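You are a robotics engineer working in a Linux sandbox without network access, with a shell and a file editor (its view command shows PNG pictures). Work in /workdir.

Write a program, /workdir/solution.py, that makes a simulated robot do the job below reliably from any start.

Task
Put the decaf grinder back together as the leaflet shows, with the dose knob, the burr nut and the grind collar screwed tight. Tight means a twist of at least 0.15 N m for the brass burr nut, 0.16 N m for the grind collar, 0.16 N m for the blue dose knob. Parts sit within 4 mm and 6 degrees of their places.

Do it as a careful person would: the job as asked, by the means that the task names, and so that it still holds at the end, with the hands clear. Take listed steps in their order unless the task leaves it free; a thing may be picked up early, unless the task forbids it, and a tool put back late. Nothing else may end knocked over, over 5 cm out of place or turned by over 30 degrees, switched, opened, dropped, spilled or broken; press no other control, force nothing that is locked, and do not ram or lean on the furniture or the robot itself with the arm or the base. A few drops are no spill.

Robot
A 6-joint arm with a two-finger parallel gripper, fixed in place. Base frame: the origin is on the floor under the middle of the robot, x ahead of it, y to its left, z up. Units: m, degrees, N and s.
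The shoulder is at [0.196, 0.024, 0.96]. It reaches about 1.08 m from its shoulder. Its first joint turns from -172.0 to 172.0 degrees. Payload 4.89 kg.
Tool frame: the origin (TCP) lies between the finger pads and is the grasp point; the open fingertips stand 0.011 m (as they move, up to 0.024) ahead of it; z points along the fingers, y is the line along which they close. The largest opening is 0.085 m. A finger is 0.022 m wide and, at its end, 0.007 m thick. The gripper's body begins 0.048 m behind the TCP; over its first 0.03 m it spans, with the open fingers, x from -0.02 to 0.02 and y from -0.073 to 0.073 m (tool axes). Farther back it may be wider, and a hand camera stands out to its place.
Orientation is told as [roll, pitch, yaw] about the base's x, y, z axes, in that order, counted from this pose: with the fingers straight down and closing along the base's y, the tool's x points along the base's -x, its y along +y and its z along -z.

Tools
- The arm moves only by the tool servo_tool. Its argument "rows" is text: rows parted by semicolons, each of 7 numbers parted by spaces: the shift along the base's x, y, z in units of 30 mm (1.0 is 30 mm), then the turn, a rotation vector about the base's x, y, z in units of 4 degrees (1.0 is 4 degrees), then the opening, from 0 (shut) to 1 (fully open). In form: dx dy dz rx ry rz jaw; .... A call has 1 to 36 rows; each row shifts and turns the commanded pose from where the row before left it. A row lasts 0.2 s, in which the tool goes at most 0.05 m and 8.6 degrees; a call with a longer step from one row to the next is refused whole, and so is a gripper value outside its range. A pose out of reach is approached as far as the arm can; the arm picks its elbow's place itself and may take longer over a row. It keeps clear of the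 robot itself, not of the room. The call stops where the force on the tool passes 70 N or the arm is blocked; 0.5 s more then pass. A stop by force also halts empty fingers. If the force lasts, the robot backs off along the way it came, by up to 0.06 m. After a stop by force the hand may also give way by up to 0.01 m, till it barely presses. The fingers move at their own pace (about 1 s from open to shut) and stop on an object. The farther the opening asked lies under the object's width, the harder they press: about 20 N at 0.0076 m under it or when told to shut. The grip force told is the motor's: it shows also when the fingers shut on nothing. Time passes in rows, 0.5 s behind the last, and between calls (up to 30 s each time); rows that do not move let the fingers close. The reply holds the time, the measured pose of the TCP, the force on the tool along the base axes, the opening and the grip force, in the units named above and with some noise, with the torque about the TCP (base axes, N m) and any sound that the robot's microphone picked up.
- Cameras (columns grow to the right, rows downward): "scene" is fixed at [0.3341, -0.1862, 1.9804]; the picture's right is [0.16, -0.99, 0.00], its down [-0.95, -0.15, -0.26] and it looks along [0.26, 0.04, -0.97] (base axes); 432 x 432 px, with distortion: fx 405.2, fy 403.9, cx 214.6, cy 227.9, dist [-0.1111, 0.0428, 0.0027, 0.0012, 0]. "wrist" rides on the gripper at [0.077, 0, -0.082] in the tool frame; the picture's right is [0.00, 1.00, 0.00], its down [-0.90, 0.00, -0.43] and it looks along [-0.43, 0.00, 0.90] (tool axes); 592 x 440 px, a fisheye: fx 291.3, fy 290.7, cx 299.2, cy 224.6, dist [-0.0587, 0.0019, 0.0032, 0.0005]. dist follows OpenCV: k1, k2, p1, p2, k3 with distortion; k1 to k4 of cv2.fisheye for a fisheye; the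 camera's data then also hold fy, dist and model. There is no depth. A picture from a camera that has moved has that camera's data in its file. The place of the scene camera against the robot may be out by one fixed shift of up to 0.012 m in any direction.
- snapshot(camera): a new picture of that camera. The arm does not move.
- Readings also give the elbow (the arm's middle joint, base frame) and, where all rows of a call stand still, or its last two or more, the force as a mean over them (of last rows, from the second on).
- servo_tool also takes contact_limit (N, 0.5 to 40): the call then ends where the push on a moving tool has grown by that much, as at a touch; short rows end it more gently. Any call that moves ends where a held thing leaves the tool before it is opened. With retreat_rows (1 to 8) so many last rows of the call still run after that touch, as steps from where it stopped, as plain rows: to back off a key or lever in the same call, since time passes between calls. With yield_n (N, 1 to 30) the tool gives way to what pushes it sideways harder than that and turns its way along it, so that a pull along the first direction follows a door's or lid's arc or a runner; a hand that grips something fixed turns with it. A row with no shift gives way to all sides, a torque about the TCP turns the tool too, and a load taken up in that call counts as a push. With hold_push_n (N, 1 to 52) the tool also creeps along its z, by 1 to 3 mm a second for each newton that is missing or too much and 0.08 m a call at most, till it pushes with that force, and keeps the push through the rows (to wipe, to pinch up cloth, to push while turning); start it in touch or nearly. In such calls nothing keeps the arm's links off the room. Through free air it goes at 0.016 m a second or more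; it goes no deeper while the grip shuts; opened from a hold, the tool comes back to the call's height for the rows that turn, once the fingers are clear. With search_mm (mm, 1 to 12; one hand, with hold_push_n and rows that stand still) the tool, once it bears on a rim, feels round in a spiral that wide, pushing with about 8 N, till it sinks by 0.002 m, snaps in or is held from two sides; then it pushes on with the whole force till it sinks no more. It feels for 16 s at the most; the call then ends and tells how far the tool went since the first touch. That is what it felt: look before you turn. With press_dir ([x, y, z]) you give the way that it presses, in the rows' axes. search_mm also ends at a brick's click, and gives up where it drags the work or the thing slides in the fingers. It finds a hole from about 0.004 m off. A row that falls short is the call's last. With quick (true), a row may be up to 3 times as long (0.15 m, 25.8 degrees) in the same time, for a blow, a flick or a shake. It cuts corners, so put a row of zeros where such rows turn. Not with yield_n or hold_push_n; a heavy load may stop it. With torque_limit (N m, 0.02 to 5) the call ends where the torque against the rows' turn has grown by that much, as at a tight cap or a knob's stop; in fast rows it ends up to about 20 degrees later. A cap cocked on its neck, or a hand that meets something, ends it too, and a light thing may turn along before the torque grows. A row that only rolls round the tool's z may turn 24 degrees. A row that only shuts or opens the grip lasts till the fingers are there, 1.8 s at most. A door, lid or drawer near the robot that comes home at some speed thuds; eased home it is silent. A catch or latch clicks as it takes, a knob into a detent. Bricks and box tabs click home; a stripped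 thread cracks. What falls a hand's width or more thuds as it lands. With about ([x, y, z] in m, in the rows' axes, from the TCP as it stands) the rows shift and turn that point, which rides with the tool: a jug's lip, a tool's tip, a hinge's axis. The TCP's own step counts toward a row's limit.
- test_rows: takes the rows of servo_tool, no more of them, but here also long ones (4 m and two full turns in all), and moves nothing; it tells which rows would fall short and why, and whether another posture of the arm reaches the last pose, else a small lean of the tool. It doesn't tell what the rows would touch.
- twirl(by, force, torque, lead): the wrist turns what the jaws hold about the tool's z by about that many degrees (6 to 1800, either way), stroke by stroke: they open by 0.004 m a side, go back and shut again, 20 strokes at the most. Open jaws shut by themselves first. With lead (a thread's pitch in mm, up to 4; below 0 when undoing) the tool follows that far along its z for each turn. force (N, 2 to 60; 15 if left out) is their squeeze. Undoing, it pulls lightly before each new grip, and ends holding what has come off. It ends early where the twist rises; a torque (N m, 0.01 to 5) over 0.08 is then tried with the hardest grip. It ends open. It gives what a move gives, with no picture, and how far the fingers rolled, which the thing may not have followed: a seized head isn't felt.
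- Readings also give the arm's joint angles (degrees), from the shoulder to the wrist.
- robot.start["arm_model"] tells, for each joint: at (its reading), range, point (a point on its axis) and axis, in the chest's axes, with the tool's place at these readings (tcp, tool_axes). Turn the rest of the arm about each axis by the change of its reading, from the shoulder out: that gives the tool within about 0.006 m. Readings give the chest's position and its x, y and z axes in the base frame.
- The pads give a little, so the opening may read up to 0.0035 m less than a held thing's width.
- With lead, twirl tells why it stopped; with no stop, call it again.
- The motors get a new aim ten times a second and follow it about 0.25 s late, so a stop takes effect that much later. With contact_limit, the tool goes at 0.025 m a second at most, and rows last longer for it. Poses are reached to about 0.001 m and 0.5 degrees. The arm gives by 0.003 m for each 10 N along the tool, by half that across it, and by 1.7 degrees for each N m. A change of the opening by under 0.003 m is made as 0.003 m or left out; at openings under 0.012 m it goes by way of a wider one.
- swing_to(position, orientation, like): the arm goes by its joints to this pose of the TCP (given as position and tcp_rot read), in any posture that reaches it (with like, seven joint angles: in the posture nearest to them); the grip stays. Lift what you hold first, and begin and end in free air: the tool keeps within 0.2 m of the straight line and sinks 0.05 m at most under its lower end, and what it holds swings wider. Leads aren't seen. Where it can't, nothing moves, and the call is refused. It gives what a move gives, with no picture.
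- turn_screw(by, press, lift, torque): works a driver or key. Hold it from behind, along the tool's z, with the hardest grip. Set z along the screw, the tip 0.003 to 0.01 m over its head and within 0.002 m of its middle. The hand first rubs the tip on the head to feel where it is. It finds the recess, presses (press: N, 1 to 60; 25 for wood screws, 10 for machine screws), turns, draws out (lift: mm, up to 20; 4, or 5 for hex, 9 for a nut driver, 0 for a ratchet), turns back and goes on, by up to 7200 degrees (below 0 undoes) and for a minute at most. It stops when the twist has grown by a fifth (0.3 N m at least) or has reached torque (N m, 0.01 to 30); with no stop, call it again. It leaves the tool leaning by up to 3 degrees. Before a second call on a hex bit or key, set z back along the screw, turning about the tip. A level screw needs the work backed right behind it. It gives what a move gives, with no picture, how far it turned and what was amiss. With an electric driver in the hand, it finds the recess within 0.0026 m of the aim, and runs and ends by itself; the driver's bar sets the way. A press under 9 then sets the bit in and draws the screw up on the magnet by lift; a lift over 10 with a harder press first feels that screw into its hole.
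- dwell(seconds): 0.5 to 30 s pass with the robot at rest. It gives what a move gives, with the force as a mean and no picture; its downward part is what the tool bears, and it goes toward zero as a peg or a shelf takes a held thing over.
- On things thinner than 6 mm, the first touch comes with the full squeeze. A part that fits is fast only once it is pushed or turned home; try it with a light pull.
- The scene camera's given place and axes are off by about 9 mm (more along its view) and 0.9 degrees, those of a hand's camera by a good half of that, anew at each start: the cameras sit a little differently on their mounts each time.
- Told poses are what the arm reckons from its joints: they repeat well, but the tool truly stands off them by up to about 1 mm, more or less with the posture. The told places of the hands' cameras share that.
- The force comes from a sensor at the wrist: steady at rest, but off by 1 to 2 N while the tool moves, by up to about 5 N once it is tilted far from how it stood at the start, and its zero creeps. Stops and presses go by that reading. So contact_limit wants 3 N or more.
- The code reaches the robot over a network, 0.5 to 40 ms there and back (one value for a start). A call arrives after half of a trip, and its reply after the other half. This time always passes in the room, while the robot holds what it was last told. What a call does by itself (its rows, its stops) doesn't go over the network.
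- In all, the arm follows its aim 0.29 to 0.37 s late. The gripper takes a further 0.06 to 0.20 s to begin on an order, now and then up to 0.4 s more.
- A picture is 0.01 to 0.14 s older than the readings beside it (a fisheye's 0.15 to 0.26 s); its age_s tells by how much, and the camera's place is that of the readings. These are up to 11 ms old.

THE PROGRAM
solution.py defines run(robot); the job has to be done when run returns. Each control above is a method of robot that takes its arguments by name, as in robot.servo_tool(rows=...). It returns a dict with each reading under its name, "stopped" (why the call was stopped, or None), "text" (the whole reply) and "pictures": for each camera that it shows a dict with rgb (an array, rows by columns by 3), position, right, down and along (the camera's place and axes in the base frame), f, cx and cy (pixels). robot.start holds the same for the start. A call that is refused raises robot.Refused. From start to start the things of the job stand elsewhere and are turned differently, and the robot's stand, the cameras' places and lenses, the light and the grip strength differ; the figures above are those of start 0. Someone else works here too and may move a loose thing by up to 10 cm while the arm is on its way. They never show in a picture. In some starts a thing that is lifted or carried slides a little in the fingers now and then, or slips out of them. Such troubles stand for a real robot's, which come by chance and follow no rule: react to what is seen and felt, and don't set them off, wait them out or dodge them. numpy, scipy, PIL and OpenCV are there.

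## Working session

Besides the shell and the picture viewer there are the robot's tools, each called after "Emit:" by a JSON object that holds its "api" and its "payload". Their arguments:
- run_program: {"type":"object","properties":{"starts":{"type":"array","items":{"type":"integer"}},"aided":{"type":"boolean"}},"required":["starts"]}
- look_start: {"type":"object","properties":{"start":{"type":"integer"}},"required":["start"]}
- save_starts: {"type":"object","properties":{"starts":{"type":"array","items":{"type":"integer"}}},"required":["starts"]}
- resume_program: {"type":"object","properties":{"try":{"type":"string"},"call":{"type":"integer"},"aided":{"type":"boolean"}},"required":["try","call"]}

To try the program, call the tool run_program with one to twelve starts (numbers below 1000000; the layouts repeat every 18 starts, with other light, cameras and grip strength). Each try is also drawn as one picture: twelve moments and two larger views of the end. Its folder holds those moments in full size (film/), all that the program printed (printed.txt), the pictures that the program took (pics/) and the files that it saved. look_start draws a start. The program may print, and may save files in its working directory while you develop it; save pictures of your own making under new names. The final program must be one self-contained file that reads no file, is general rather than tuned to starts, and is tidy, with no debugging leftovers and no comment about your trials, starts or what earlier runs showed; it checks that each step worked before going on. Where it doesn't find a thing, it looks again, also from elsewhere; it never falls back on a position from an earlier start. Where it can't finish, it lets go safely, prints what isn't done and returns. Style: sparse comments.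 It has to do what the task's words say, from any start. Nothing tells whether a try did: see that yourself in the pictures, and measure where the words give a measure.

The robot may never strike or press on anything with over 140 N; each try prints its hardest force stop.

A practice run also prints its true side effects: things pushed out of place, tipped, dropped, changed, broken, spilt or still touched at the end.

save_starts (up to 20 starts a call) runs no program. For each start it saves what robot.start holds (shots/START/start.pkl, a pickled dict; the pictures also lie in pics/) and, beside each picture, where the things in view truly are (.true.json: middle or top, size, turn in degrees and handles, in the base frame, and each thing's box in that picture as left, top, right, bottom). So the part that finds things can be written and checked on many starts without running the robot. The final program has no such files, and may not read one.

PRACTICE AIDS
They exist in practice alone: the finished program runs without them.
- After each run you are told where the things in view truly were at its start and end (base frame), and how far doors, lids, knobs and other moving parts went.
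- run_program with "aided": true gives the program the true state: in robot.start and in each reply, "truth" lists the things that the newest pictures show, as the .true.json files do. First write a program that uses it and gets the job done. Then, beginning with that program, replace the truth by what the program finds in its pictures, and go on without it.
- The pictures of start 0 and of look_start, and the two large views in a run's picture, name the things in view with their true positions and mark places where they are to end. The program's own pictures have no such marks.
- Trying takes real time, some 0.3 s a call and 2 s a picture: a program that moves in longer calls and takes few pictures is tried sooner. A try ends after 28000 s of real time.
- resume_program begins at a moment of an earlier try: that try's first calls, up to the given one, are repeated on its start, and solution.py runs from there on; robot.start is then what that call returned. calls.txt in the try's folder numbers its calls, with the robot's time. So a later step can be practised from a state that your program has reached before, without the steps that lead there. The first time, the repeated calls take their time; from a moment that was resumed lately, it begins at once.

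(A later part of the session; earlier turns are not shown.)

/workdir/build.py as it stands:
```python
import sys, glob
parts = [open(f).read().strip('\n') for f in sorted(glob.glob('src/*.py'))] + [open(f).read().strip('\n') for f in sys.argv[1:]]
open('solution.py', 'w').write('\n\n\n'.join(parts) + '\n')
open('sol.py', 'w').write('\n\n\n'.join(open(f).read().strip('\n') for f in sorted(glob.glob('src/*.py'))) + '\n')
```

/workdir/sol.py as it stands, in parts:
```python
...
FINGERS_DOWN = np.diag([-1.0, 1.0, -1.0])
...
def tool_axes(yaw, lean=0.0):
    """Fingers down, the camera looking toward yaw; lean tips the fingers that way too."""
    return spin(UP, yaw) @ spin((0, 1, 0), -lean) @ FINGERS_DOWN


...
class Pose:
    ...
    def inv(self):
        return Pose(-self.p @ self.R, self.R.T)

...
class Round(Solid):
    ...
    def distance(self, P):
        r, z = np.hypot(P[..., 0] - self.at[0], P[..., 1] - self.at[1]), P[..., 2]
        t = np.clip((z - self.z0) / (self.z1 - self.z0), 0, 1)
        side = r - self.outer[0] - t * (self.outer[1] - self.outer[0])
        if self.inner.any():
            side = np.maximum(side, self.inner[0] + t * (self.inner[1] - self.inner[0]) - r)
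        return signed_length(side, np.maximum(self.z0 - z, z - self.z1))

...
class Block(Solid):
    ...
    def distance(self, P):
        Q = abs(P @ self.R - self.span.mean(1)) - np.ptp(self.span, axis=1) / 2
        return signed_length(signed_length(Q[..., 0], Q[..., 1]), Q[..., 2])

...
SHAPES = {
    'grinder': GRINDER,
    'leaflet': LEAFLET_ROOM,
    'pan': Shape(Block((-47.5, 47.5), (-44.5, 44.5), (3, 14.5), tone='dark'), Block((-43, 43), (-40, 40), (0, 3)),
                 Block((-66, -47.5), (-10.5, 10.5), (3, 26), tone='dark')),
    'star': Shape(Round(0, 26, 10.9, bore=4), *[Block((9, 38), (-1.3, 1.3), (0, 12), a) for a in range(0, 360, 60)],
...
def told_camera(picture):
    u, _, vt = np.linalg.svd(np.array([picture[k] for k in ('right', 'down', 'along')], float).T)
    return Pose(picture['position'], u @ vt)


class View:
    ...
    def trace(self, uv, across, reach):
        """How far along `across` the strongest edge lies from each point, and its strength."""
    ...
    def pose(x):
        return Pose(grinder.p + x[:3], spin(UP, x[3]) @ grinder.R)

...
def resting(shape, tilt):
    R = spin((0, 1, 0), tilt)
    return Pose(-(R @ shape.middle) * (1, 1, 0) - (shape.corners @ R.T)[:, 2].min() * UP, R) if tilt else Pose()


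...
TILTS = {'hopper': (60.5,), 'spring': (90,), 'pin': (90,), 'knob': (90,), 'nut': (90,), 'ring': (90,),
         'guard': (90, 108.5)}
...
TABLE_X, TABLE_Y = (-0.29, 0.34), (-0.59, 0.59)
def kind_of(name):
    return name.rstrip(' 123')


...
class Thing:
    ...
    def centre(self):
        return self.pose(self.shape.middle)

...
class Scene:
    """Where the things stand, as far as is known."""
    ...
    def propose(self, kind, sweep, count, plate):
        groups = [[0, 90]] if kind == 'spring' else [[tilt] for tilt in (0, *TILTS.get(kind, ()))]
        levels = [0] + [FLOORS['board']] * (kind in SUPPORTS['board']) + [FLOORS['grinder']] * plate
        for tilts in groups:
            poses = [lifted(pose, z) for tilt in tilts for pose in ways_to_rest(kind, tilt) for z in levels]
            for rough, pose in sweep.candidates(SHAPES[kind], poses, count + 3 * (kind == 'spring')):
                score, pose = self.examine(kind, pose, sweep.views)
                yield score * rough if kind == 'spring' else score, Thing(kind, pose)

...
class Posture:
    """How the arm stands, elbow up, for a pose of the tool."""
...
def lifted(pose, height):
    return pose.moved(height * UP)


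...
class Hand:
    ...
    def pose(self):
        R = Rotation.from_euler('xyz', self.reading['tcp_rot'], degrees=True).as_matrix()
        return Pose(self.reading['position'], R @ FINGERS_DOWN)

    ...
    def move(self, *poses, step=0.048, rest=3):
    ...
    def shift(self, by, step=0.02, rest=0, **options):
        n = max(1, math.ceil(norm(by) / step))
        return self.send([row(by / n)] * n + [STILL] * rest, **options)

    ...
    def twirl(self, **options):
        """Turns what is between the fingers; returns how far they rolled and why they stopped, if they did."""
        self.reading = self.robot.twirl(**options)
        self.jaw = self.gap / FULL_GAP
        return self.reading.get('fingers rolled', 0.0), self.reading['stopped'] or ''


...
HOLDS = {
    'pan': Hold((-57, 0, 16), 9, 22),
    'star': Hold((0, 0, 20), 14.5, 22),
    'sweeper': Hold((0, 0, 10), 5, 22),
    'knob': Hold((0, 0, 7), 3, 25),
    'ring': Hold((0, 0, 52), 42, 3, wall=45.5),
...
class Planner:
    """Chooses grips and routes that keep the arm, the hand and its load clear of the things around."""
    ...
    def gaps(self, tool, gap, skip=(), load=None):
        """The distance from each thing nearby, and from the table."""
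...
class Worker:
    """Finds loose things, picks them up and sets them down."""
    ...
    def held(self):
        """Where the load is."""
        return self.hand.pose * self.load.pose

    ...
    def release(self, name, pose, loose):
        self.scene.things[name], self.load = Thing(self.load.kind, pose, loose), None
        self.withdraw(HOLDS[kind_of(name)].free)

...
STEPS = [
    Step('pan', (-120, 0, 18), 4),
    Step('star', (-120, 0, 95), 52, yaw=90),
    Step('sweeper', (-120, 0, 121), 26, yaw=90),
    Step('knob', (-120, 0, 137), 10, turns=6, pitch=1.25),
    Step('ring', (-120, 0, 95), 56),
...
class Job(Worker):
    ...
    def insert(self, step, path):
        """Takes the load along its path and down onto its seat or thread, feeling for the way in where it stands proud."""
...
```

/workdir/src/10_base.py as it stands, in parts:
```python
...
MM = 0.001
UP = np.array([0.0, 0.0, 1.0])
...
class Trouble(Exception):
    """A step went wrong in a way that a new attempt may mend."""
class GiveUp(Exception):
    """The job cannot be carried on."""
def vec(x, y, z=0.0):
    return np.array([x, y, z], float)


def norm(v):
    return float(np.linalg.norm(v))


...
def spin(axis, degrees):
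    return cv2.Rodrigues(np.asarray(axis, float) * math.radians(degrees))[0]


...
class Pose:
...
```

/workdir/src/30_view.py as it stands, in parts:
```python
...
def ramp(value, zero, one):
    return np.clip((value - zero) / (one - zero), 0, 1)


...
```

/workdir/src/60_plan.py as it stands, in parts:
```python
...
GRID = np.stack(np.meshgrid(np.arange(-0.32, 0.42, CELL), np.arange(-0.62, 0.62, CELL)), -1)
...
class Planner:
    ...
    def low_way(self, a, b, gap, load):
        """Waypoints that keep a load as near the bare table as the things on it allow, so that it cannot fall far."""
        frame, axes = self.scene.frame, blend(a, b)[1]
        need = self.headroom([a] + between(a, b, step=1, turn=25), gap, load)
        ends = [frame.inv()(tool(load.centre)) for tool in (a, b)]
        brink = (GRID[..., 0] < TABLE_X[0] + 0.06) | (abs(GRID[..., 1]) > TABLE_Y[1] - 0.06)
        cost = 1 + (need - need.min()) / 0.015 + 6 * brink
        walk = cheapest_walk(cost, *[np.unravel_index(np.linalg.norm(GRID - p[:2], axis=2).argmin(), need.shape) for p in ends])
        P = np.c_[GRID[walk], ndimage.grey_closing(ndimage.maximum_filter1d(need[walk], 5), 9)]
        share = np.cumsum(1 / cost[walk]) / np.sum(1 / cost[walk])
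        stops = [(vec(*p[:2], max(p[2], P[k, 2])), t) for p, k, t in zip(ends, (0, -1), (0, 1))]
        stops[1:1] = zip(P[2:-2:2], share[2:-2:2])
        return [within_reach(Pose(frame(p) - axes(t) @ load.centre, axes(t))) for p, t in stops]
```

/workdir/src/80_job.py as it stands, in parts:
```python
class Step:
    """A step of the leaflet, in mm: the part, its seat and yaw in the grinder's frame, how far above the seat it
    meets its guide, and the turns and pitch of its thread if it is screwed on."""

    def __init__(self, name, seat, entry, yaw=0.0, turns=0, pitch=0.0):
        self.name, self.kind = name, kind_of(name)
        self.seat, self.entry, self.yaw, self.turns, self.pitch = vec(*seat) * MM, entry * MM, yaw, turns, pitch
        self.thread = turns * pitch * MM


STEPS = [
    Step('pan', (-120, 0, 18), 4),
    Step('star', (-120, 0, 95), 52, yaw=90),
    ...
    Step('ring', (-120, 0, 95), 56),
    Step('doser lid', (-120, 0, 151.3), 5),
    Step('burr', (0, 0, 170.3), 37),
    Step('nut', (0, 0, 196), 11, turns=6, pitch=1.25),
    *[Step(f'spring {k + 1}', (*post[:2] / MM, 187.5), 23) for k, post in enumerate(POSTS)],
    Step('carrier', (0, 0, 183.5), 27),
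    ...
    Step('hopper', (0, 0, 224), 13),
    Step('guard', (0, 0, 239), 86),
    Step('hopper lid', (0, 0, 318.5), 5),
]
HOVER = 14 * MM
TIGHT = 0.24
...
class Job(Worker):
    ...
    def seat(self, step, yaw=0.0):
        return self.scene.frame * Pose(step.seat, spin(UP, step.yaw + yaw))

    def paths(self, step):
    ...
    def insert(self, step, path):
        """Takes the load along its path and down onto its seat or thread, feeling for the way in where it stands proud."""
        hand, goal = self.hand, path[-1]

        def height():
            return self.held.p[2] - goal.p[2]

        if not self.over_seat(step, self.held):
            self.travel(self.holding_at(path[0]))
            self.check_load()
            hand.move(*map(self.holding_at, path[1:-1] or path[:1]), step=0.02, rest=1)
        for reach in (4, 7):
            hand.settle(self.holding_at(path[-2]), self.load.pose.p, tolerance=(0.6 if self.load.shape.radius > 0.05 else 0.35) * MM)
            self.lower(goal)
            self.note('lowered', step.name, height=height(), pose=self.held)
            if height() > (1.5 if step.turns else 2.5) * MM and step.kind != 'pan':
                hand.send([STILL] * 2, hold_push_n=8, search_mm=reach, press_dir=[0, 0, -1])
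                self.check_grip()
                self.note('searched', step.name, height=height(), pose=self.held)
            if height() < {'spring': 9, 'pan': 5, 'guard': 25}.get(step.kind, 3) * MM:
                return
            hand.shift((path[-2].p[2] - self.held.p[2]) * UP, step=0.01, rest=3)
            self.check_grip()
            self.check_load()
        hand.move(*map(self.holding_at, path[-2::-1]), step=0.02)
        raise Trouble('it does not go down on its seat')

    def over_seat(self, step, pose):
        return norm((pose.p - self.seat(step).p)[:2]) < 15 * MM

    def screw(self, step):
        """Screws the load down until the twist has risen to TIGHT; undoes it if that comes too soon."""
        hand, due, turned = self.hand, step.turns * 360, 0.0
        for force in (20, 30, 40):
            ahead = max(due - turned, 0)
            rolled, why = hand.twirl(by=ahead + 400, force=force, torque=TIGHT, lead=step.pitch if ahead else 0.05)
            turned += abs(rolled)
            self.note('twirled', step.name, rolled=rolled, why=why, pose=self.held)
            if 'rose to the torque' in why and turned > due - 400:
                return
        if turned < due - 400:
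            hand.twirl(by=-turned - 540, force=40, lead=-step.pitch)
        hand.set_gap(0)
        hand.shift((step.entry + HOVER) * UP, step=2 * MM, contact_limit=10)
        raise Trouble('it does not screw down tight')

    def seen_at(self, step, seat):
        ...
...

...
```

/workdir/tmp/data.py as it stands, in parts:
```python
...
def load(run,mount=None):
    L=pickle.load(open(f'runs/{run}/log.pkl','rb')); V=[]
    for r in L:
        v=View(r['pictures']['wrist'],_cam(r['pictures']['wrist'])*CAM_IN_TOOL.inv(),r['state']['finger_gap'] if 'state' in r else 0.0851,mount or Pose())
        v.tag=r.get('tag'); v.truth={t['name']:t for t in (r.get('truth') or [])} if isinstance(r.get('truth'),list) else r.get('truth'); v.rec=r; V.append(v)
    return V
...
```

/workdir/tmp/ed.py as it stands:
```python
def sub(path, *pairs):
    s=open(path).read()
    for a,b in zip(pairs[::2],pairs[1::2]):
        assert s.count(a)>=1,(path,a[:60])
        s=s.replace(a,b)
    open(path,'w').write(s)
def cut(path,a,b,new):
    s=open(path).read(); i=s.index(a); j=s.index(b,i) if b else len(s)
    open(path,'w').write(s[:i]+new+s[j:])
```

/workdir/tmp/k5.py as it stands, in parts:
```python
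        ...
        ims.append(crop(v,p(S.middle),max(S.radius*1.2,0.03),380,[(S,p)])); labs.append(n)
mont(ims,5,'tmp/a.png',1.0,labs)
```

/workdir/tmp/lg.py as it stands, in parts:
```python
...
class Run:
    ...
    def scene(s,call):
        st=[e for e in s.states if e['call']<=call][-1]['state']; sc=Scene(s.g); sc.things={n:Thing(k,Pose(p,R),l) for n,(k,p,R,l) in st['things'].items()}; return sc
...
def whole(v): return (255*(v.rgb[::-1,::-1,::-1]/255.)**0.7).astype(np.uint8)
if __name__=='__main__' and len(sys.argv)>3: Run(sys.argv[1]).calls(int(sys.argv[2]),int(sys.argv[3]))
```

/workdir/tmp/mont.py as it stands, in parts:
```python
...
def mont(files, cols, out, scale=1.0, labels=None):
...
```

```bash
            return seat if score > 0.62 else None
        pose = refine(shape, seat, [view])
        score = likeness(shape, pose, [view])
        self.note('seen', step.name, score=score, pose=pose, old=seat)
        return pose if score > 0.3 else None

    def confirm(self, step, seat):
        """Looks whether a part that was felt to be home has stayed there."""
        def home(pose):
            turn = wrap(pose.yaw - seat.yaw) if step.kind in PERIODS else 0
            return norm(pose.p - seat.p) < 3 * MM and abs(turn) < 4.5

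        placed = self.scene.things[step.name]
        pose = self.seen_at(step, seat)
        if not (pose and home(pose)):
            self.travel(self.planner.vantage(placed, self.hand.span))
            pose = self.seen_at(step, seat) or pose
        if pose is None:
            self.search([step.name], seat.p)
            if self.scene.things.setdefault(step.name, placed).loose:
                raise Trouble('it has not stayed on its seat')
        elif not home(pose) and not step.turns:
            self.scene.things[step.name] = Thing(step.kind, pose)
            raise Trouble('it sits off its place')

    def recover(self, step):
        """Frees the hand after trouble, and finds a part that was lost."""
        if self.gripping:
            return self.put_aside(step.name)
        lost, self.load = self.load and self.held, None
        self.withdraw(HOLDS[step.kind].free if lost else HOLDS[step.kind].wide)
        if lost and self.over_seat(step, lost):
            seat = Pose(lifted(self.seat(step), step.thread).p, spin(UP, lost.yaw))
            pose = self.seen_at(step, seat)
            if pose:
                self.scene.things[step.name] = Thing(step.kind, pose)
                return None
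        if lost:
            self.search([step.name], lost.p)

    def fit(self, step):
        """Does a step, starting it anew where it goes wrong."""
        troubled = False
        for _ in range(ATTEMPTS):
            try:
                if troubled:
                    self.recover(step)
                path = self.fetch(step)
                self.insert(step, path)
                if step.turns:
                    self.screw(step)
                seat = Pose(self.seat(step).p, path[-1].R)
                self.release(step.name, seat, loose=False)
                return self.confirm(step, seat)
            except (Trouble, self.hand.robot.Refused) as trouble:
                print(f'{step.name}: {trouble}')
                troubled = True
        raise GiveUp(f'the {step.name} could not be fitted')

    def stand_clear(self, name):
        """Puts down what the hand still holds and takes the hand away from the grinder."""
        with contextlib.suppress(Trouble, GiveUp):
            if self.gripping:
                self.put_aside(name)
        if self.gripping:
            self.hand.shift(-0.3 * UP, step=5 * MM, contact_limit=4)
            self.release(name, self.held, loose=True)
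        self.load = None
        with contextlib.suppress(Trouble):
            self.travel(within_reach(self.scene.frame * Pose((-0.2, -0.15, 0.42), tool_axes(0))))
E
cat > src/90_run.py <<'E'
def run(robot):
    job, left = Job(robot), list(STEPS)
    try:
        job.survey([*SUPPORTS, *(step.name for step in STEPS)], job.register())
        while left:
            job.fit(left[0])
            left.pop(0)
        print('The grinder is assembled.')
    except (GiveUp, Trouble, robot.Refused) as reason:
        print(f'Stopped: {reason}. Not done: {", ".join(step.name for step in left)}.')
    if job.scene:
        job.stand_clear(left[0].name if left else None)
E
rm src/70_job.py
python3 - <<'E'
exec(open('/workdir/tmp/ed.py').read())
sub('/workdir/src/10_base.py',"import collections\n","import collections\nimport contextlib\n")
sub('/workdir/src/55_hand.py',"    def look(self):",'''    @property
    def span(self):
        """The widest that the fingers stand or are about to."""
        return max(self.gap, self.jaw * FULL_GAP)

    def look(self):''')
E
python3 build.py && python3 -c "import sol" && cat tmp/e1.py tmp/e3.py && cat tmp/data.py | head -40
```

```text
exec(open('tmp/data.py').read())
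out=pickle.load(open('tmp/cals.pkl','rb'))
ALL=[k for g in BY_SIZE for k in g if k!='spring']+['spring 1','spring 2','spring 3']
_ex=Scene.examine; EX=[]
def ex(self,kind,pose,views):
    r=_ex(self,kind,pose,views); EX.append((kind,)+r); return r
Scene.examine=ex
res={}
for run,(g,m) in out.items():
    if sys.argv[1:] and not any(run.endswith('t'+a) for a in sys.argv[1:]): continue
    V=load(run,m); TP=true_poses(V); V=[v for v in V if v.tag!='over']
    sc=Scene(g); t0=time.time(); EX.clear()
    for v in V: v.find_white(sc.tabletop)
    sc.find(ALL,V); o=''
    for n in ALL:
        t=sc.things.get(n)
        if t is None: o+=f' {n}:MISSING'; continue
        d,q,tt=min([(norm((np.array(tt['centre'])-t.centre if tt['tilt'] or t.pose.tilt>5 else q.p-t.pose.p)[:2]),q,tt) for k,q,tt in TP if k==t.kind] or [(9,t.pose,{'tilt':0})],key=lambda a:a[0])
        f=max([s for k,s,p in EX if k==t.kind and not any(k==kk and norm((p(t.shape.middle)-tt['centre'])[:2])<0.025 for kk,_,tt in TP)] or [0])
        o+=f' {n[:3]+n[-1]}:{t.score:.2f}/{f:.2f}'+(f' d{d*1000:.0f}' if 9>d>0.002 else '')+(f' z{(t.pose.p[2]-q.p[2])*1000:.0f}' if abs(t.pose.p[2]-q.p[2])>0.0025 and not tt['tilt'] else '')+(f' T{t.pose.tilt:.0f}' if abs(t.pose.tilt-tt['tilt'])>5 else '')
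    print(run,round(time.time()-t0),o); res[run]={n:(t.kind,t.pose.p,t.pose.R) for n,t in sc.things.items()}
pickle.dump(res,open('tmp/scenes%s.pkl'%''.join(sys.argv[1:]),'wb'))
exec(open('tmp/data.py').read())
res={**pickle.load(open('tmp/scenes161502.pkl','rb')),**pickle.load(open('tmp/scenes345789.pkl','rb'))}
for run in res:
    if sys.argv[1:] and not any(run.endswith('t'+a) for a in sys.argv[1:]): continue
    job=Job.__new__(Job); g=Pose(*res[run]['grinder'][1:]); sc=job.scene=Scene(g); pl=job.planner=Planner(sc)
    for n,(k,p,R) in res[run].items():
        if k not in('leaflet','grinder'): sc.things[n]=Thing(k,Pose(p,R if k in PERIODS or R[2,2]<0.9 else g.R))
    start=Pose((0.6,0,1.1),tool_axes(0)); o=''; T0=time.time()
    for step in STEPS:
        t0=time.time(); r=pl.choose(step.name,job.paths(step),start,bool(step.pitch)); t=sc.things[step.name]; dt=time.time()-t0
        if r is None:
            r2=next(filter(None,(pl.choose(step.name,p,start) for p in job.detours(step.name))),None)
            if r2:
                t.pose=r2[1][-1]; r=pl.choose(step.name,job.paths(step),start,bool(step.pitch)); dt=time.time()-t0
                o+=f' | {step.name}: DETOUR lean {angle_between(r2[0].axis,-UP):.0f} to {(g.inv()(t.pose.p)*1000).round()} tilt {t.pose.tilt:.0f}'
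        if r is None: o+=f' | {step.name}: NONE {dt:.1f}s'; sc.things[step.name]=Thing(step.kind,job.goal(step),False); continue
        grip,path=r; load=Thing(t.kind,grip.inv()*t.pose); end=path[-1]*load.pose.inv()
        del sc.things[step.name]
        try: w=pl.route(lifted(grip,0.025),path[0]*load.pose.inv(),HOLDS[t.kind].width,load)
        except Trouble: w=None
        a,b=angle_between(grip.axis,-UP),angle_between(end.axis,-UP)
        if a>16 or b>16 or dt>3 or w is None: o+=f' | {step.name}: lean {a:.0f}>{b:.0f} tw {Posture(grip).twist:.0f}>{Posture(end).twist:.0f} drop {(path[-1].p-job.goal(step).p)[2]*1000:.0f} {dt:.1f}s'+(' NOROUTE' if w is None else '')
        sc.things[step.name]=Thing(step.kind,job.goal(step),False); start=backed(end,0.05)
    print(run,round(time.time()-T0),o)
exec(open('tmp/t1.py').read())
import os, re, json
def _cam(p):
    u,_,vt=np.linalg.svd(np.array([p[k] for k in ('right','down','along')],float).T); return Pose(p['position'],u@vt)
_s=pickle.load(open('shots/0/start.pkl','rb'))
CAM_IN_TOOL=Pose(_s['position'],FINGERS_DOWN).inv()*_cam(_s['pictures']['wrist'])
def load(run,mount=None):
    L=pickle.load(open(f'runs/{run}/log.pkl','rb')); V=[]
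    for r in L:
        v=View(r['pictures']['wrist'],_cam(r['pictures']['wrist'])*CAM_IN_TOOL.inv(),r['state']['finger_gap'] if 'state' in r else 0.0851,mount or Pose())
        v.tag=r.get('tag'); v.truth={t['name']:t for t in (r.get('truth') or [])} if isinstance(r.get('truth'),list) else r.get('truth'); v.rec=r; V.append(v)
    return V
def remount(V,m):
    for v in V: v.__init__(v.rec['pictures']['wrist'],v.tool,v.gap,m)
def mvec(m): return np.round(m.p*1000,2),np.round(np.degrees(cv2.Rodrigues(m.R)[0].ravel()),3)
def fit_dims(build,dims,free,groups,reaches=(3,2,1.5,1.5),verbose=True,extra=None):
    """groups: list of (view, place(x)->pose in camera frame, use_mask); extra: (x0, spread)"""
    d=dict(dims); x,spread=(np.array(extra[0],float),np.array(extra[1],float)) if extra else (np.zeros(0),np.zeros(0)); x0=x.copy()
    for reach in reaches:
        S=build(d); rows=[];res=[];W=[]; nf=len(free); tot=0
        Ss=[]
        for k in free: Ss.append([build({**d,k:d[k]+e}) for e in (0.003,-0.003)])
        def pts(S,eye): return map(np.vstack,zip(*[e for s in S.solids for e in s.edges(eye,S.step)]))
        for v,place,msk in groups:
            pose=place(x); eye=pose.inv().p; P,T=pts(S,eye); ok=~S.hides(P,eye)
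            uv,ac=across_edges(lambda Q:v.lens(pose(Q)),P,T)
            ok&=(uv>4).all(1)&(uv<(588,436)).all(1)
            if msk: ok&=sample(v.free,uv,cv2.INTER_NEAREST)>0
            if not ok.any(): continue
            sh,st=v.trace(uv[ok],ac[ok],reach); good=st>0.015; idx=np.flatnonzero(ok)[good]; tot+=ok.sum()
            J=np.zeros((len(idx),nf+len(x)))
            for j in range(nf):
                for S2,e in zip(Ss[j],(0.003,-0.003)):
                    P2,_=pts(S2,eye)
                    if len(P2)==len(P): J[:,j]=((v.lens(pose(P2[idx]))-uv[idx])*ac[idx]).sum(1)/e; break
            for j in range(len(x)):
                y=x.copy(); y[j]+=spread[j]*0.01
                J[:,nf+j]=((v.lens(place(y)(P[idx]))-uv[idx])*ac[idx]).sum(1)/0.01
            rows.append(J); res.append(-sh[good]); W.append(np.minimum(st[good]/0.04,1))
        J=np.vstack(rows); r=np.concatenate(res); W=np.concatenate(W); step=np.zeros(J.shape[1])
```

```bash
cd /workdir && python3 - <<'E'
exec(open('tmp/ed.py').read())
P='src/80_job.py'
cut(P,"class Step:","STEPS = [",'''class Step:
    """A step of the leaflet, in mm: the part, its seat and yaw in the grinder's frame, how far above the seat it meets
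    its guide, how far above it may be let go, the part that it is centred on, and the turns and pitch of its thread."""

    def __init__(self, name, seat, entry, yaw=0.0, slack=3.0, on=None, turns=0, pitch=0.0):
        self.name, self.kind, self.on = name, kind_of(name), on
        self.seat, self.entry, self.yaw, self.slack = vec(*seat) * MM, entry * MM, yaw, slack * MM
        self.turns, self.pitch, self.thread = turns, pitch, turns * pitch * MM


''')
sub(P,"(-120, 0, 18), 4)","(-120, 0, 18), 4, slack=5)","(-120, 0, 151.3), 5)","(-120, 0, 151.3), 5, on='ring')","187.5), 23)","187.5), 23, slack=9)",
"(0, 0, 239), 86)","(0, 0, 239), 86, slack=25, on='hopper')","(0, 0, 318.5), 5)","(0, 0, 318.5), 5, on='hopper')",
"""        return self.scene.frame * Pose(step.seat, spin(UP, step.yaw + yaw))
""","""        seat = self.scene.frame * Pose(step.seat, spin(UP, step.yaw + yaw))
        return Pose((*self.scene.things[step.on].pose.p[:2], seat.p[2]), seat.R) if step.on else seat
""",
"{'spring': 9, 'pan': 5, 'guard': 25}.get(step.kind, 3) * MM","step.slack",
"""        return norm((pose.p - self.seat(step).p)[:2]) < 15 * MM
""","""        offset = pose.p - self.seat(step).p
        return norm(offset[:2]) < 15 * MM and offset[2] > -8 * MM
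""",
"for force in (20, 30, 40):","for force in (20, 20, 30, 40):","by=ahead + 400, force=force, torque=TIGHT, lead=step.pitch if ahead else 0.05","by=min(ahead + 400, 1800), force=force, torque=TIGHT, lead=step.pitch if ahead else 0.1",
"by=-turned - 540,","by=-min(turned + 540, 1800),",
"""        hand.shift((step.entry + HOVER) * UP, step=2 * MM, contact_limit=10)
        raise Trouble('it does not screw down tight')
""","""        if hand.shift((step.entry + HOVER) * UP, step=2 * MM, contact_limit=10) and self.gripping:
            self.release(step.name, self.seat(step), loose=False)
            raise GiveUp(f'the {step.name} is on its thread but not surely tight')
        raise Trouble('it does not take on its thread')
""",
"""        elif not home(pose) and not step.turns:
            self.scene""","""        elif home(pose):
            placed.pose = pose
        elif not step.turns:
            self.scene""")
E
python3 build.py; (time python3 tmp/e1.py 1 6 15 0 2) > tmp/o1.txt 2>&1 & (time python3 tmp/e1.py 3 4 5 7 8 9) > tmp/o2.txt 2>&1; wait; cat tmp/o1.txt tmp/o2.txt
```

```text
007_start1 38  boad:0.70/0.70 pann:0.83/0.25 ring:0.70/0.32 dosd:0.85/0.26 burr:0.80/0.32 carr:0.52/0.10 colr:0.85/0.18 hopr:0.68/0.23 hopd:0.89/0.43 star:0.50/0.16 stad:0.85/0.85 swer:0.76/0.06 knob:0.86/0.01 nutt:0.81/0.23 pinn:0.71/-0.01 guad:0.82/0.15 spr1:0.79/0.40 spr2:0.79/0.40 spr3:0.76/0.40 z5 T90
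007_start15 33  boad:0.74/0.74 pann:0.83/0.19 ring:0.54/0.38 dosd:0.83/0.29 burr:0.86/0.30 carr:0.53/0.17 colr:0.81/0.13 hopr:0.72/0.07 hopd:0.89/0.36 star:0.46/0.21 stad:0.77/0.77 swer:0.76/0.11 knob:0.86/0.04 nutt:0.87/0.28 pinn:0.73/-0.01 guad:0.76/0.14 spr1:0.81/0.38 spr2:0.72/0.38 spr3:0.70/0.38
007_start6 34  boad:0.71/0.71 pann:0.82/0.20 d2 ring:0.55/0.41 dosd:0.79/0.30 burr:0.84/0.35 carr:0.46/0.11 colr:0.80/0.17 hopr:0.49/0.11 hopd:0.87/0.38 star:0.51/0.17 stad:0.76/0.76 swer:0.75/0.11 knob:0.84/0.01 nutt:0.84/0.29 pinn:0.79/0.02 guad:0.77/0.14 spr1:0.72/0.39 spr2:0.71/0.39 spr3:0.65/0.39 d4 z4 T90
008_start0 35  boad:0.70/0.70 pann:0.83/0.25 d2 ring:0.53/0.40 dosd:0.84/0.30 burr:0.88/0.37 carr:0.47/0.10 colr:0.79/0.08 hopr:0.73/0.33 hopd:0.88/0.41 star:0.43/0.17 stad:0.75/0.75 swer:0.70/0.08 knob:0.87/0.03 nutt:0.88/0.36 pinn:0.79/-0.00 guad:0.82/0.24 spr1:0.76/0.38 d2 z5 T90 spr2:0.67/0.38 z5 T90 spr3:0.61/0.38
008_start2 32  boad:0.69/0.69 pann:0.84/0.20 ring:0.56/0.34 dosd:0.86/0.35 burr:0.87/0.39 carr:0.46/0.11 colr:0.81/0.08 hopr:0.69/0.20 hopd:0.89/0.44 star:0.52/0.15 stad:0.85/0.85 swer:0.75/0.04 knob:0.85/0.03 nutt:0.85/0.27 pinn:0.80/-0.01 guad:0.81/0.10 spr1:0.77/0.41 spr2:0.76/0.41 spr3:0.70/0.41

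real	2m54.406s
user	2m51.666s
sys	0m0.976s
008_start3 37  boad:0.68/0.68 pann:0.83/0.26 ring:0.60/0.49 dosd:0.84/0.30 burr:0.72/0.34 carr:0.47/0.17 colr:0.82/0.18 hopr:0.69/0.28 hopd:0.87/0.43 star:0.44/0.21 stad:0.83/0.83 swer:0.69/0.04 knob:0.85/0.01 nutt:0.80/0.21 pinn:0.76/-0.07 guad:0.79/0.13 spr1:0.66/0.41 d2 spr2:0.65/0.41 spr3:0.64/0.41
008_start4 33  boad:0.61/0.61 pann:0.83/0.24 d3 ring:0.52/0.45 dosd:0.88/0.48 burr:0.82/0.30 carr:0.48/0.11 colr:0.83/0.13 hopr:0.78/0.11 hopd:0.91/0.40 star:0.53/0.16 stad:0.76/0.76 swer:0.73/0.11 knob:0.86/0.03 nutt:0.86/0.29 pinn:0.72/-0.05 guad:0.78/0.17 spr1:0.79/0.39 z4 T90 spr2:0.75/0.39 z4 T90 spr3:0.74/0.39 d3 z4 T90
008_start5 33  boad:0.70/0.70 pann:0.84/0.27 ring:0.61/0.41 dosd:0.85/0.44 burr:0.82/0.32 carr:0.48/0.13 d2 colr:0.83/0.12 hopr:0.67/0.28 hopd:0.91/0.43 star:0.50/0.18 stad:0.84/0.84 swer:0.72/0.06 knob:0.87/0.04 nutt:0.83/0.19 pinn:0.77/-0.00 guad:0.76/0.15 d2 spr1:0.79/0.44 z4 T90 spr2:0.78/0.44 spr3:0.73/0.44
008_start7 33  boad:0.72/0.72 pann:0.83/0.20 ring:0.55/0.36 dosd:0.85/0.33 burr:0.87/0.35 carr:0.49/0.13 colr:0.80/0.13 hopr:0.69/0.23 hopd:0.89/0.32 star:0.46/0.16 stad:0.83/0.83 swer:0.70/0.07 knob:0.85/0.04 nutt:0.82/0.27 pinn:0.76/-0.04 guad:0.76/0.15 spr1:0.77/0.41 spr2:0.77/0.41 spr3:0.65/0.41
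008_start8 33  boad:0.73/0.73 pann:0.84/0.22 ring:0.64/0.34 dosd:0.88/0.43 burr:0.74/0.34 carr:0.49/0.16 colr:0.83/0.26 hopr:0.71/0.27 hopd:0.88/0.45 star:0.50/0.18 stad:0.85/0.85 swer:0.75/0.10 knob:0.86/0.04 nutt:0.85/0.27 pinn:0.73/-0.03 guad:0.72/0.19 spr1:0.74/0.37 spr2:0.73/0.37 spr3:0.73/0.37
008_start9 31  boad:0.70/0.70 pann:0.84/0.26 ring:0.67/0.34 dosd:0.86/0.44 burr:0.82/0.35 carr:0.47/0.16 colr:0.79/0.22 hopr:0.68/0.30 hopd:0.81/0.45 star:0.59/0.13 stad:0.85/0.85 swer:0.71/0.05 knob:0.85/0.01 nutt:0.80/0.22 pinn:0.73/-0.02 guad:0.78/0.20 spr1:0.72/0.34 spr2:0.72/0.34 spr3:0.72/0.34

real	3m21.867s
user	3m21.808s
sys	0m1.975s
```

```bash
cd /workdir && python3 - <<'E'
exec(open('tmp/ed.py').read())
sub('src/47_scene.py',"yield score * rough if kind == 'spring' else score,","yield score * rough - 0.08 if kind == 'spring' else score,")
E
python3 build.py; cat > tmp/mock.py <<'E'
import sys,pickle,time,copy,random; sys.path.insert(0,'.')
import sol; from sol import *
res={**pickle.load(open('tmp/scenes161502.pkl','rb')),**pickle.load(open('tmp/scenes345789.pkl','rb'))}
S0=pickle.load(open('shots/0/start.pkl','rb'))
CAM=Pose(S0['position'],FINGERS_DOWN).inv()*told_camera(S0['pictures']['wrist'])
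class Mock:
    class Refused(Exception): pass
    def __init__(s,run,slip):
        s.g=Pose(*res[run]['grinder'][1:]); s.sc=Scene(s.g); s.pl=Planner(s.sc); s.slip=slip
        for n,(k,p,R) in res[run].items():
            if k not in('leaflet','grinder'):
                t=Thing(k,Pose(p,R))
                if k=='spring' and t.pose.tilt>20 and not(run.endswith('t0') and n=='spring 3'): t=Thing(k,Pose((*t.centre[:2],s.sc.floor(t.centre)),s.g.R))
                s.sc.things[n]=t
        s.pose=Pose(S0['position'],FINGERS_DOWN); s.gap=0.085; s.t=0; s.held=None; s.start={**S0}; s.bad={}; s.trace=[]; s.carry=0; s.twirled=0; s.pics=0
    def reading(s,stopped=None,**k):
        return dict(time_s=s.t,position=list(s.pose.p),tcp_rot=list(Rotation.from_matrix(s.pose.R@FINGERS_DOWN).as_euler('xyz',degrees=True)),finger_gap=s.gap,stopped=stopped,text='',**k)
    def snapshot(s,camera):
        c=s.pose*CAM; s.pics+=1; return dict(pictures={'wrist':{**S0['pictures']['wrist'],'position':c.p,'right':c.R[:,0],'down':c.R[:,1],'along':c.R[:,2]}})
    def letgo(s):
        n,l=s.held; s.sc.things[n]=Thing(l.kind,s.pose*l.pose); s.held=None
    def twirl(s,by,force,torque=None,lead=0):
        assert 6<=abs(by)<=1800
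        st=[k for k in STEPS if k.name==s.held[0]][0]; r=min(by,st.turns*360-s.twirled); s.twirled+=r; s.pose=lifted(s.pose,-r/360*lead*MM); s.t+=r/360*25
        return s.reading('the twist at the wrist rose to the torque asked for' if r<by else None,**{'fingers rolled':r})
    def servo_tool(s,rows,contact_limit=None,**k):
        rows=[np.array(r.split(),float) for r in rows.split(';')]; assert len(rows)<=36
        for r in rows:
            assert norm(r[:3])*0.03<=0.0501 and norm(r[3:6])*4<=8.6,r
            s.t+=max(0.2,norm(r[:3])*0.03/0.025 if contact_limit else 0)
            s.pose=Pose(s.pose.p+r[:3]*0.03,Rotation.from_rotvec(r[3:6]*4,degrees=True).as_matrix()@s.pose.R)
            want=r[6]*0.085
            if s.held and want>s.gap+0.002: s.letgo()
            if not s.held:
                s.gap=want
                if want==0:
                    n=min((n for n,t in s.sc.things.items() if t.kind in HOLDS),key=lambda n:s.sc.things[n].distance(s.pose(vec(0,0,0.018))[None])[0])
                    t=s.sc.things[n]
                    if t.distance(s.pose(vec(0,0,0.018))[None])[0]<HOLDS[t.kind].width/2+0.002:
                        s.held=(n,Thing(t.kind,s.pose.inv()*t.pose)); del s.sc.things[n]; s.gap=HOLDS[t.kind].width+0.0005; s.carry=0; s.twirled=0; s.t+=1; s.doom=random.uniform(0,40) if random.random()<s.slip else 1e9
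            if not Posture(s.pose).sound: s.bad['unsound',s.held and s.held[0]]=round(Posture(s.pose).twist),round(Posture(s.pose).span,3)
            if not contact_limit and norm(r[:3])>0:
                d,h=s.pl.gaps(s.pose,s.gap,load=s.held and s.held[1])
                for n,x in {**d,'table':h}.items():
                    if x<0.0 and n!='leaflet': s.bad[n,s.held and s.held[0]]=min(s.bad.get((n,s.held and s.held[0]),9),round(x*1000,1))
            if s.held:
                n,l=s.held; p=s.pose*l.pose; low=p(l.shape.corners)[:,2].min(); s.trace.append((n,s.g.inv()(p(l.shape.middle)),low-s.sc.table)); s.carry+=1
                st=[k for k in STEPS if k.name==n][0]; seat=s.g(st.seat); near=norm((p.p-seat)[:2])<0.01
                if s.carry>s.doom:
                    c=s.g(vec(-0.2+random.uniform(-.03,.03),random.choice([-1,1])*0.12)) if s.sc.floor(p.p)>s.sc.table else p(l.shape.middle)
                    tilt=random.choice((0,*TILTS.get(l.kind,()))); s.sc.things[n]=Thing(l.kind,Pose((*c[:2],s.sc.table),spin(UP,random.uniform(0,360)))*resting(l.shape,tilt)); s.held=None; s.gap=0
                    print('   mock slip',n,tilt); return s.reading('the held thing left the tool')
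                floor=seat[2]+st.thread if near else s.sc.table
                if contact_limit and low<floor: s.pose=lifted(s.pose,floor-low); return s.reading('contact')
        s.t+=0.6
        return s.reading()
def play(run,slip=0):
    m=Mock(run,slip)
    def register(self): self.scene=Scene(m.g); self.planner=Planner(self.scene); self.hand.move(Pose((0.62,-0.12,1.2),tool_axes(0))); return []
    def find(self,names,views,*a,**k):
        for n in names:
            if n not in self.things and n in m.sc.things: self.things[n]=Thing(m.sc.things[n].kind,m.sc.things[n].pose); self.things[n].score=1
    Worker.register=register; Scene.find=find; Scene.examine=lambda self,k,p,v:(0.8,p)
    sol.refine=lambda sh,p,v,r=None:p; sol.likeness=lambda *a:0.8; sol.sag=lambda sh,p,*a:p; sol.match_outline=lambda sh,t,ps,v,reach=0:(0.9,ps[0])
    t0=time.time(); sol.run(m); print(run,'cpu',round(time.time()-t0),'sim',round(m.t),'pics',m.pics,m.bad)
    return m
def draw(m,run):
    im=np.full((760,1260,3),255,np.uint8); f=lambda p:(int(630-p[1]*1000),int(430-p[0]*1000))
    for n,(k,p,R) in res[run].items():
        for so in SHAPES[k].solids: cv2.fillConvexPoly(im,cv2.convexHull(np.int32([f(q) for q in m.g.inv()(Pose(p,R)(so.hull))])),(200,200,200))
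    for (n,p,h),(n2,q,h2) in zip(m.trace,m.trace[1:]):
        if n==n2: c=min(1,max(h,h2)/0.15); cv2.line(im,f(p),f(q),(0,int(200*(1-c)),int(255*c)),2)
        else: cv2.putText(im,n2,f(q),0,0.5,(255,0,0))
    return im
if __name__=='__main__':
    ims=[]
    for run in res:
        if any(run.endswith('t'+a) for a in sys.argv[2:]): ims.append(draw(play(run,float(sys.argv[1])),run))
    sys.path.insert(0,'tmp'); from mont import mont; mont(ims,2,'tmp/a.png' if sys.argv[2]=='0' else 'tmp/b.png',0.7)
E
python3 tmp/mock.py 0 0 6 > tmp/o1.txt 2>&1 & python3 tmp/mock.py 0 9 1 > tmp/o2.txt 2>&1; wait; cat tmp/o1.txt tmp/o2.txt
```

```text
The grinder is assembled.
007_start6 cpu 18 sim 802 pics 90 {('hopper', None): np.float64(-0.7)}
The grinder is assembled.
008_start0 cpu 20 sim 800 pics 90 {}
The grinder is assembled.
007_start1 cpu 18 sim 804 pics 90 {}
The grinder is assembled.
008_start9 cpu 20 sim 829 pics 94 {}
```

```bash
cd /workdir && python3 -c "
import cv2,numpy as np
cv2.imwrite('tmp/c.png',np.vstack([cv2.imread('tmp/a.png'),cv2.imread('tmp/b.png')]))"
```

```text
(no output)
```

View /workdir/tmp/c.png

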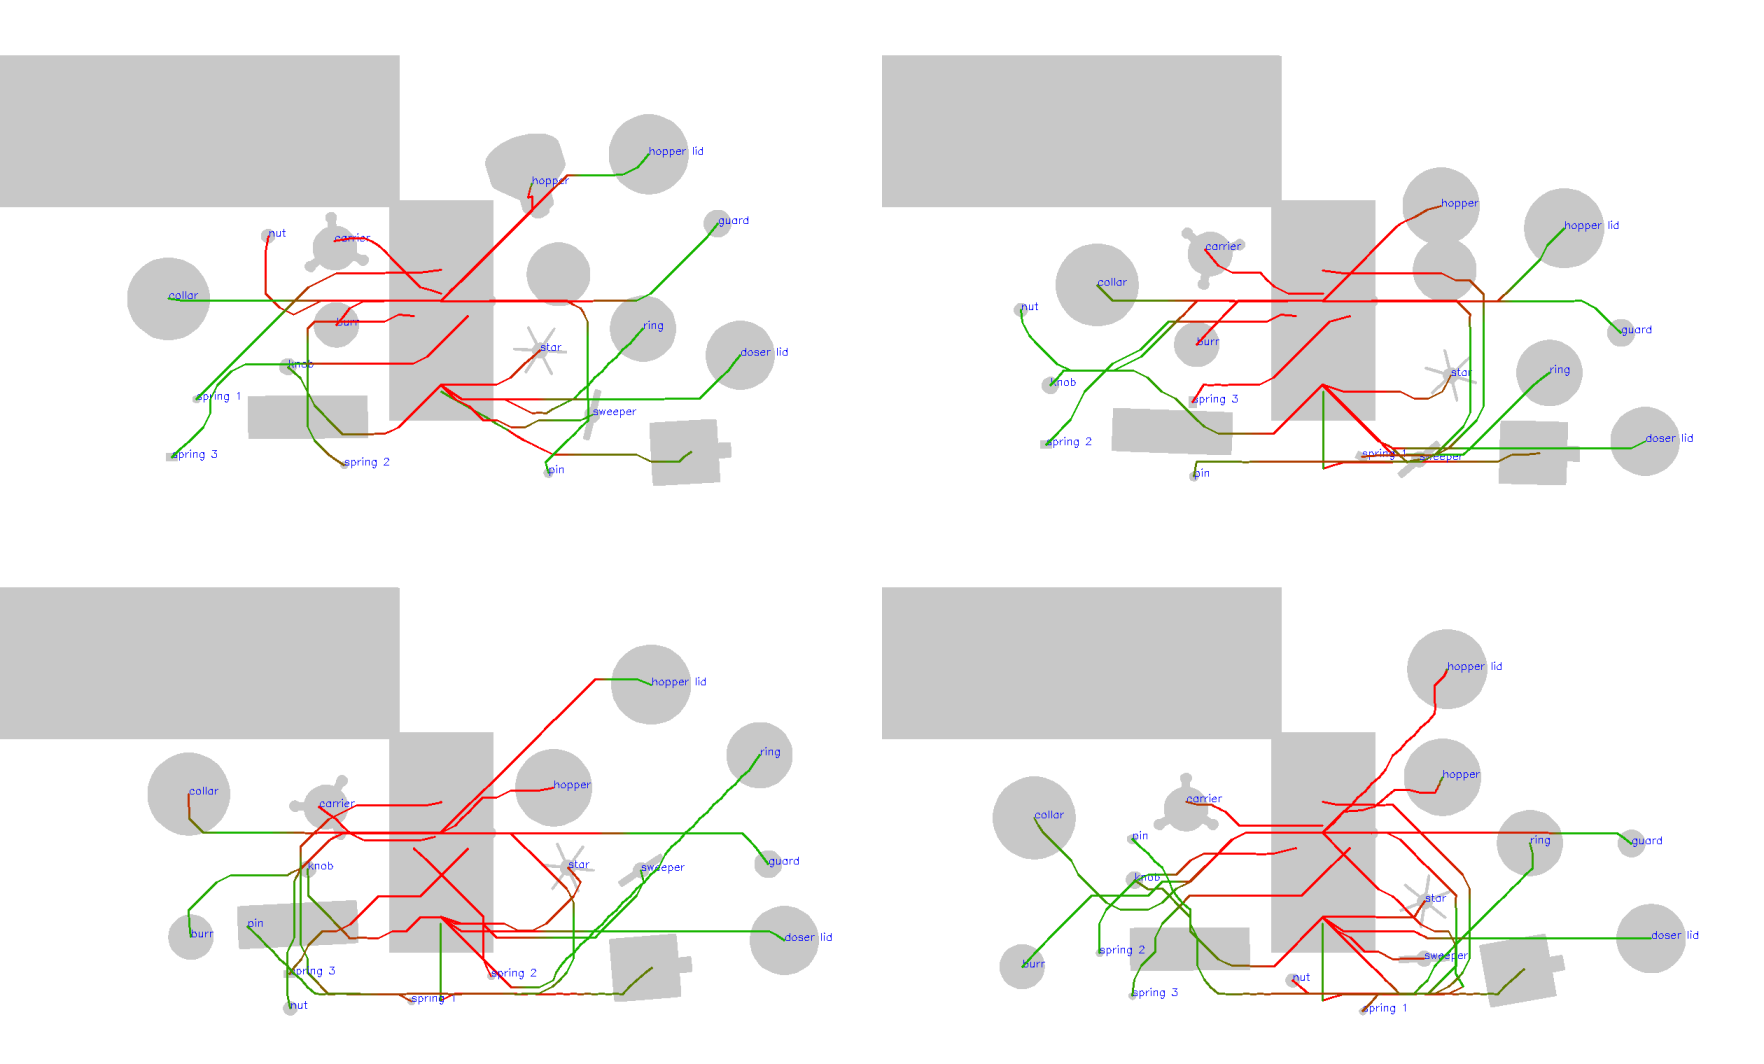

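```bash
cd /workdir && python3 - <<'E'
exec(open('tmp/ed.py').read())
sub('src/60_plan.py',"""        brink = (GRID[..., 0] < TABLE_X[0] + 0.06) | (abs(GRID[..., 1]) > TABLE_Y[1] - 0.06)
        cost = 1 + (need - need.min()) / 0.015 + 6 * brink
""","""        brink = ramp(np.minimum(GRID[..., 0] - TABLE_X[0], TABLE_Y[1] - abs(GRID[..., 1])), 0.12, 0.0)
        cost = (1 + (need - need.min()) / 0.015) * (1 + 12 * brink)
""")
E
python3 build.py; python3 tmp/mock.py 0.35 0 6 2 3 4 > tmp/o1.txt 2>&1 & python3 tmp/mock.py 0.35 9 1 5 7 8 15 > tmp/o2.txt 2>&1; wait; cat tmp/o1.txt tmp/o2.txt | grep -v "it slipped out" | tr '\n' ';' | sed 's/   mock slip//g; s/;00/\n00/g; s/np.float64//g'
```

```text
 pan 0; pan 0; pan 0; sweeper 0; knob 90;knob: the fingers missed it; spring 3 0; spring 3 90; carrier 0;carrier: the fingers missed it;carrier: the fingers missed it;carrier: the fingers missed it;carrier: the fingers missed it;carrier: the fingers missed it;carrier: the fingers missed it;carrier: the fingers missed it;Stopped: the carrier could not be fitted. Not done: carrier, collar, pin, hopper, guard, hopper lid.
007_start6 cpu 23 sim 778 pics 110 {}; spring 1 90;spring 1: the fingers missed it;spring 1: the fingers missed it;spring 1: the fingers missed it;spring 1: the fingers missed it;spring 1: the fingers missed it;spring 1: the fingers missed it;spring 1: the fingers missed it;Stopped: the spring 1 could not be fitted. Not done: spring 1, spring 2, spring 3, carrier, collar, pin, hopper, guard, hopper lid.
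008_start0 cpu 16 sim 584 pics 66 {}; pan 0; sweeper 0; sweeper 0;Stopped: the sweeper cannot be gripped where it is. Not done: sweeper, knob, ring, doser lid, burr, nut, spring 1, spring 2, spring 3, carrier, collar, pin, hopper, guard, hopper lid.
008_start2 cpu 17 sim 134 pics 37 {}; doser lid 0; nut 90; nut 90;Stopped: the nut cannot be gripped where it is. Not done: nut, spring 1, spring 2, spring 3, carrier, collar, pin, hopper, guard, hopper lid.
008_start3 cpu 38 sim 452 pics 77 {}; sweeper 0; ring 90; ring 0; burr 0; spring 1 90; spring 1 0;Stopped: the spring 1 cannot be gripped where it is. Not done: spring 1, spring 2, spring 3, carrier, collar, pin, hopper, guard, hopper lid.
008_start4 cpu 28 sim 628 pics 82 {('unsound', None): (8, 0.812), ('sweeper', 'ring'): (-0.8)}; star 0; star 0;star: the fingers missed it;star: the fingers missed it;star: the fingers missed it;star: the fingers missed it;star: the fingers missed it;star: the fingers missed it;Stopped: the star could not be fitted. Not done: star, sweeper, knob, ring, doser lid, burr, nut, spring 1, spring 2, spring 3, carrier, collar, pin, hopper, guard, hopper lid.
007_start1 cpu 6 sim 146 pics 36 {('grinder', None): (-1.0)}; sweeper 0; doser lid 0; doser lid 0; doser lid 0; doser lid 0;doser lid: the fingers missed it;doser lid: the fingers missed it;doser lid: the fingers missed it;doser lid: the fingers missed it;Stopped: the doser lid could not be fitted. Not done: doser lid, burr, nut, spring 1, spring 2, spring 3, carrier, collar, pin, hopper, guard, hopper lid.
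007_start15 cpu 12 sim 409 pics 67 {}; star 0;star: the fingers missed it;star: the fingers missed it;star: the fingers missed it;star: the fingers missed it;star: the fingers missed it;star: the fingers missed it;star: the fingers missed it;Stopped: the star could not be fitted. Not done: star, sweeper, knob, ring, doser lid, burr, nut, spring 1, spring 2, spring 3, carrier, collar, pin, hopper, guard, hopper lid.
008_start5 cpu 6 sim 136 pics 31 {('grinder', None): (-1.0)}; sweeper 0; sweeper 0;sweeper: the fingers missed it; doser lid 0; nut 90;nut: the fingers missed it;nut: the fingers missed it;nut: the fingers missed it;nut: the fingers missed it;nut: the fingers missed it;nut: the fingers missed it;nut: the fingers missed it;Stopped: the nut could not be fitted. Not done: nut, spring 1, spring 2, spring 3, carrier, collar, pin, hopper, guard, hopper lid.
008_start7 cpu 12 sim 454 pics 75 {}; pan 0;Stopped: the pan cannot be gripped where it is. Not done: pan, star, sweeper, knob, ring, doser lid, burr, nut, spring 1, spring 2, spring 3, carrier, collar, pin, hopper, guard, hopper lid.
008_start8 cpu 3 sim 51 pics 15 {}; pan 0; sweeper 0; sweeper 0; ring 0; burr 0; burr 0;burr: the fingers missed it;burr: the fingers missed it;burr: the fingers missed it;burr: the fingers missed it;burr: the fingers missed it;burr: the fingers missed it;Stopped: the burr could not be fitted. Not done: burr, nut, spring 1, spring 2, spring 3, carrier, collar, pin, hopper, guard, hopper lid.
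008_start9 cpu 14 sim 473 pics 85 {};
```

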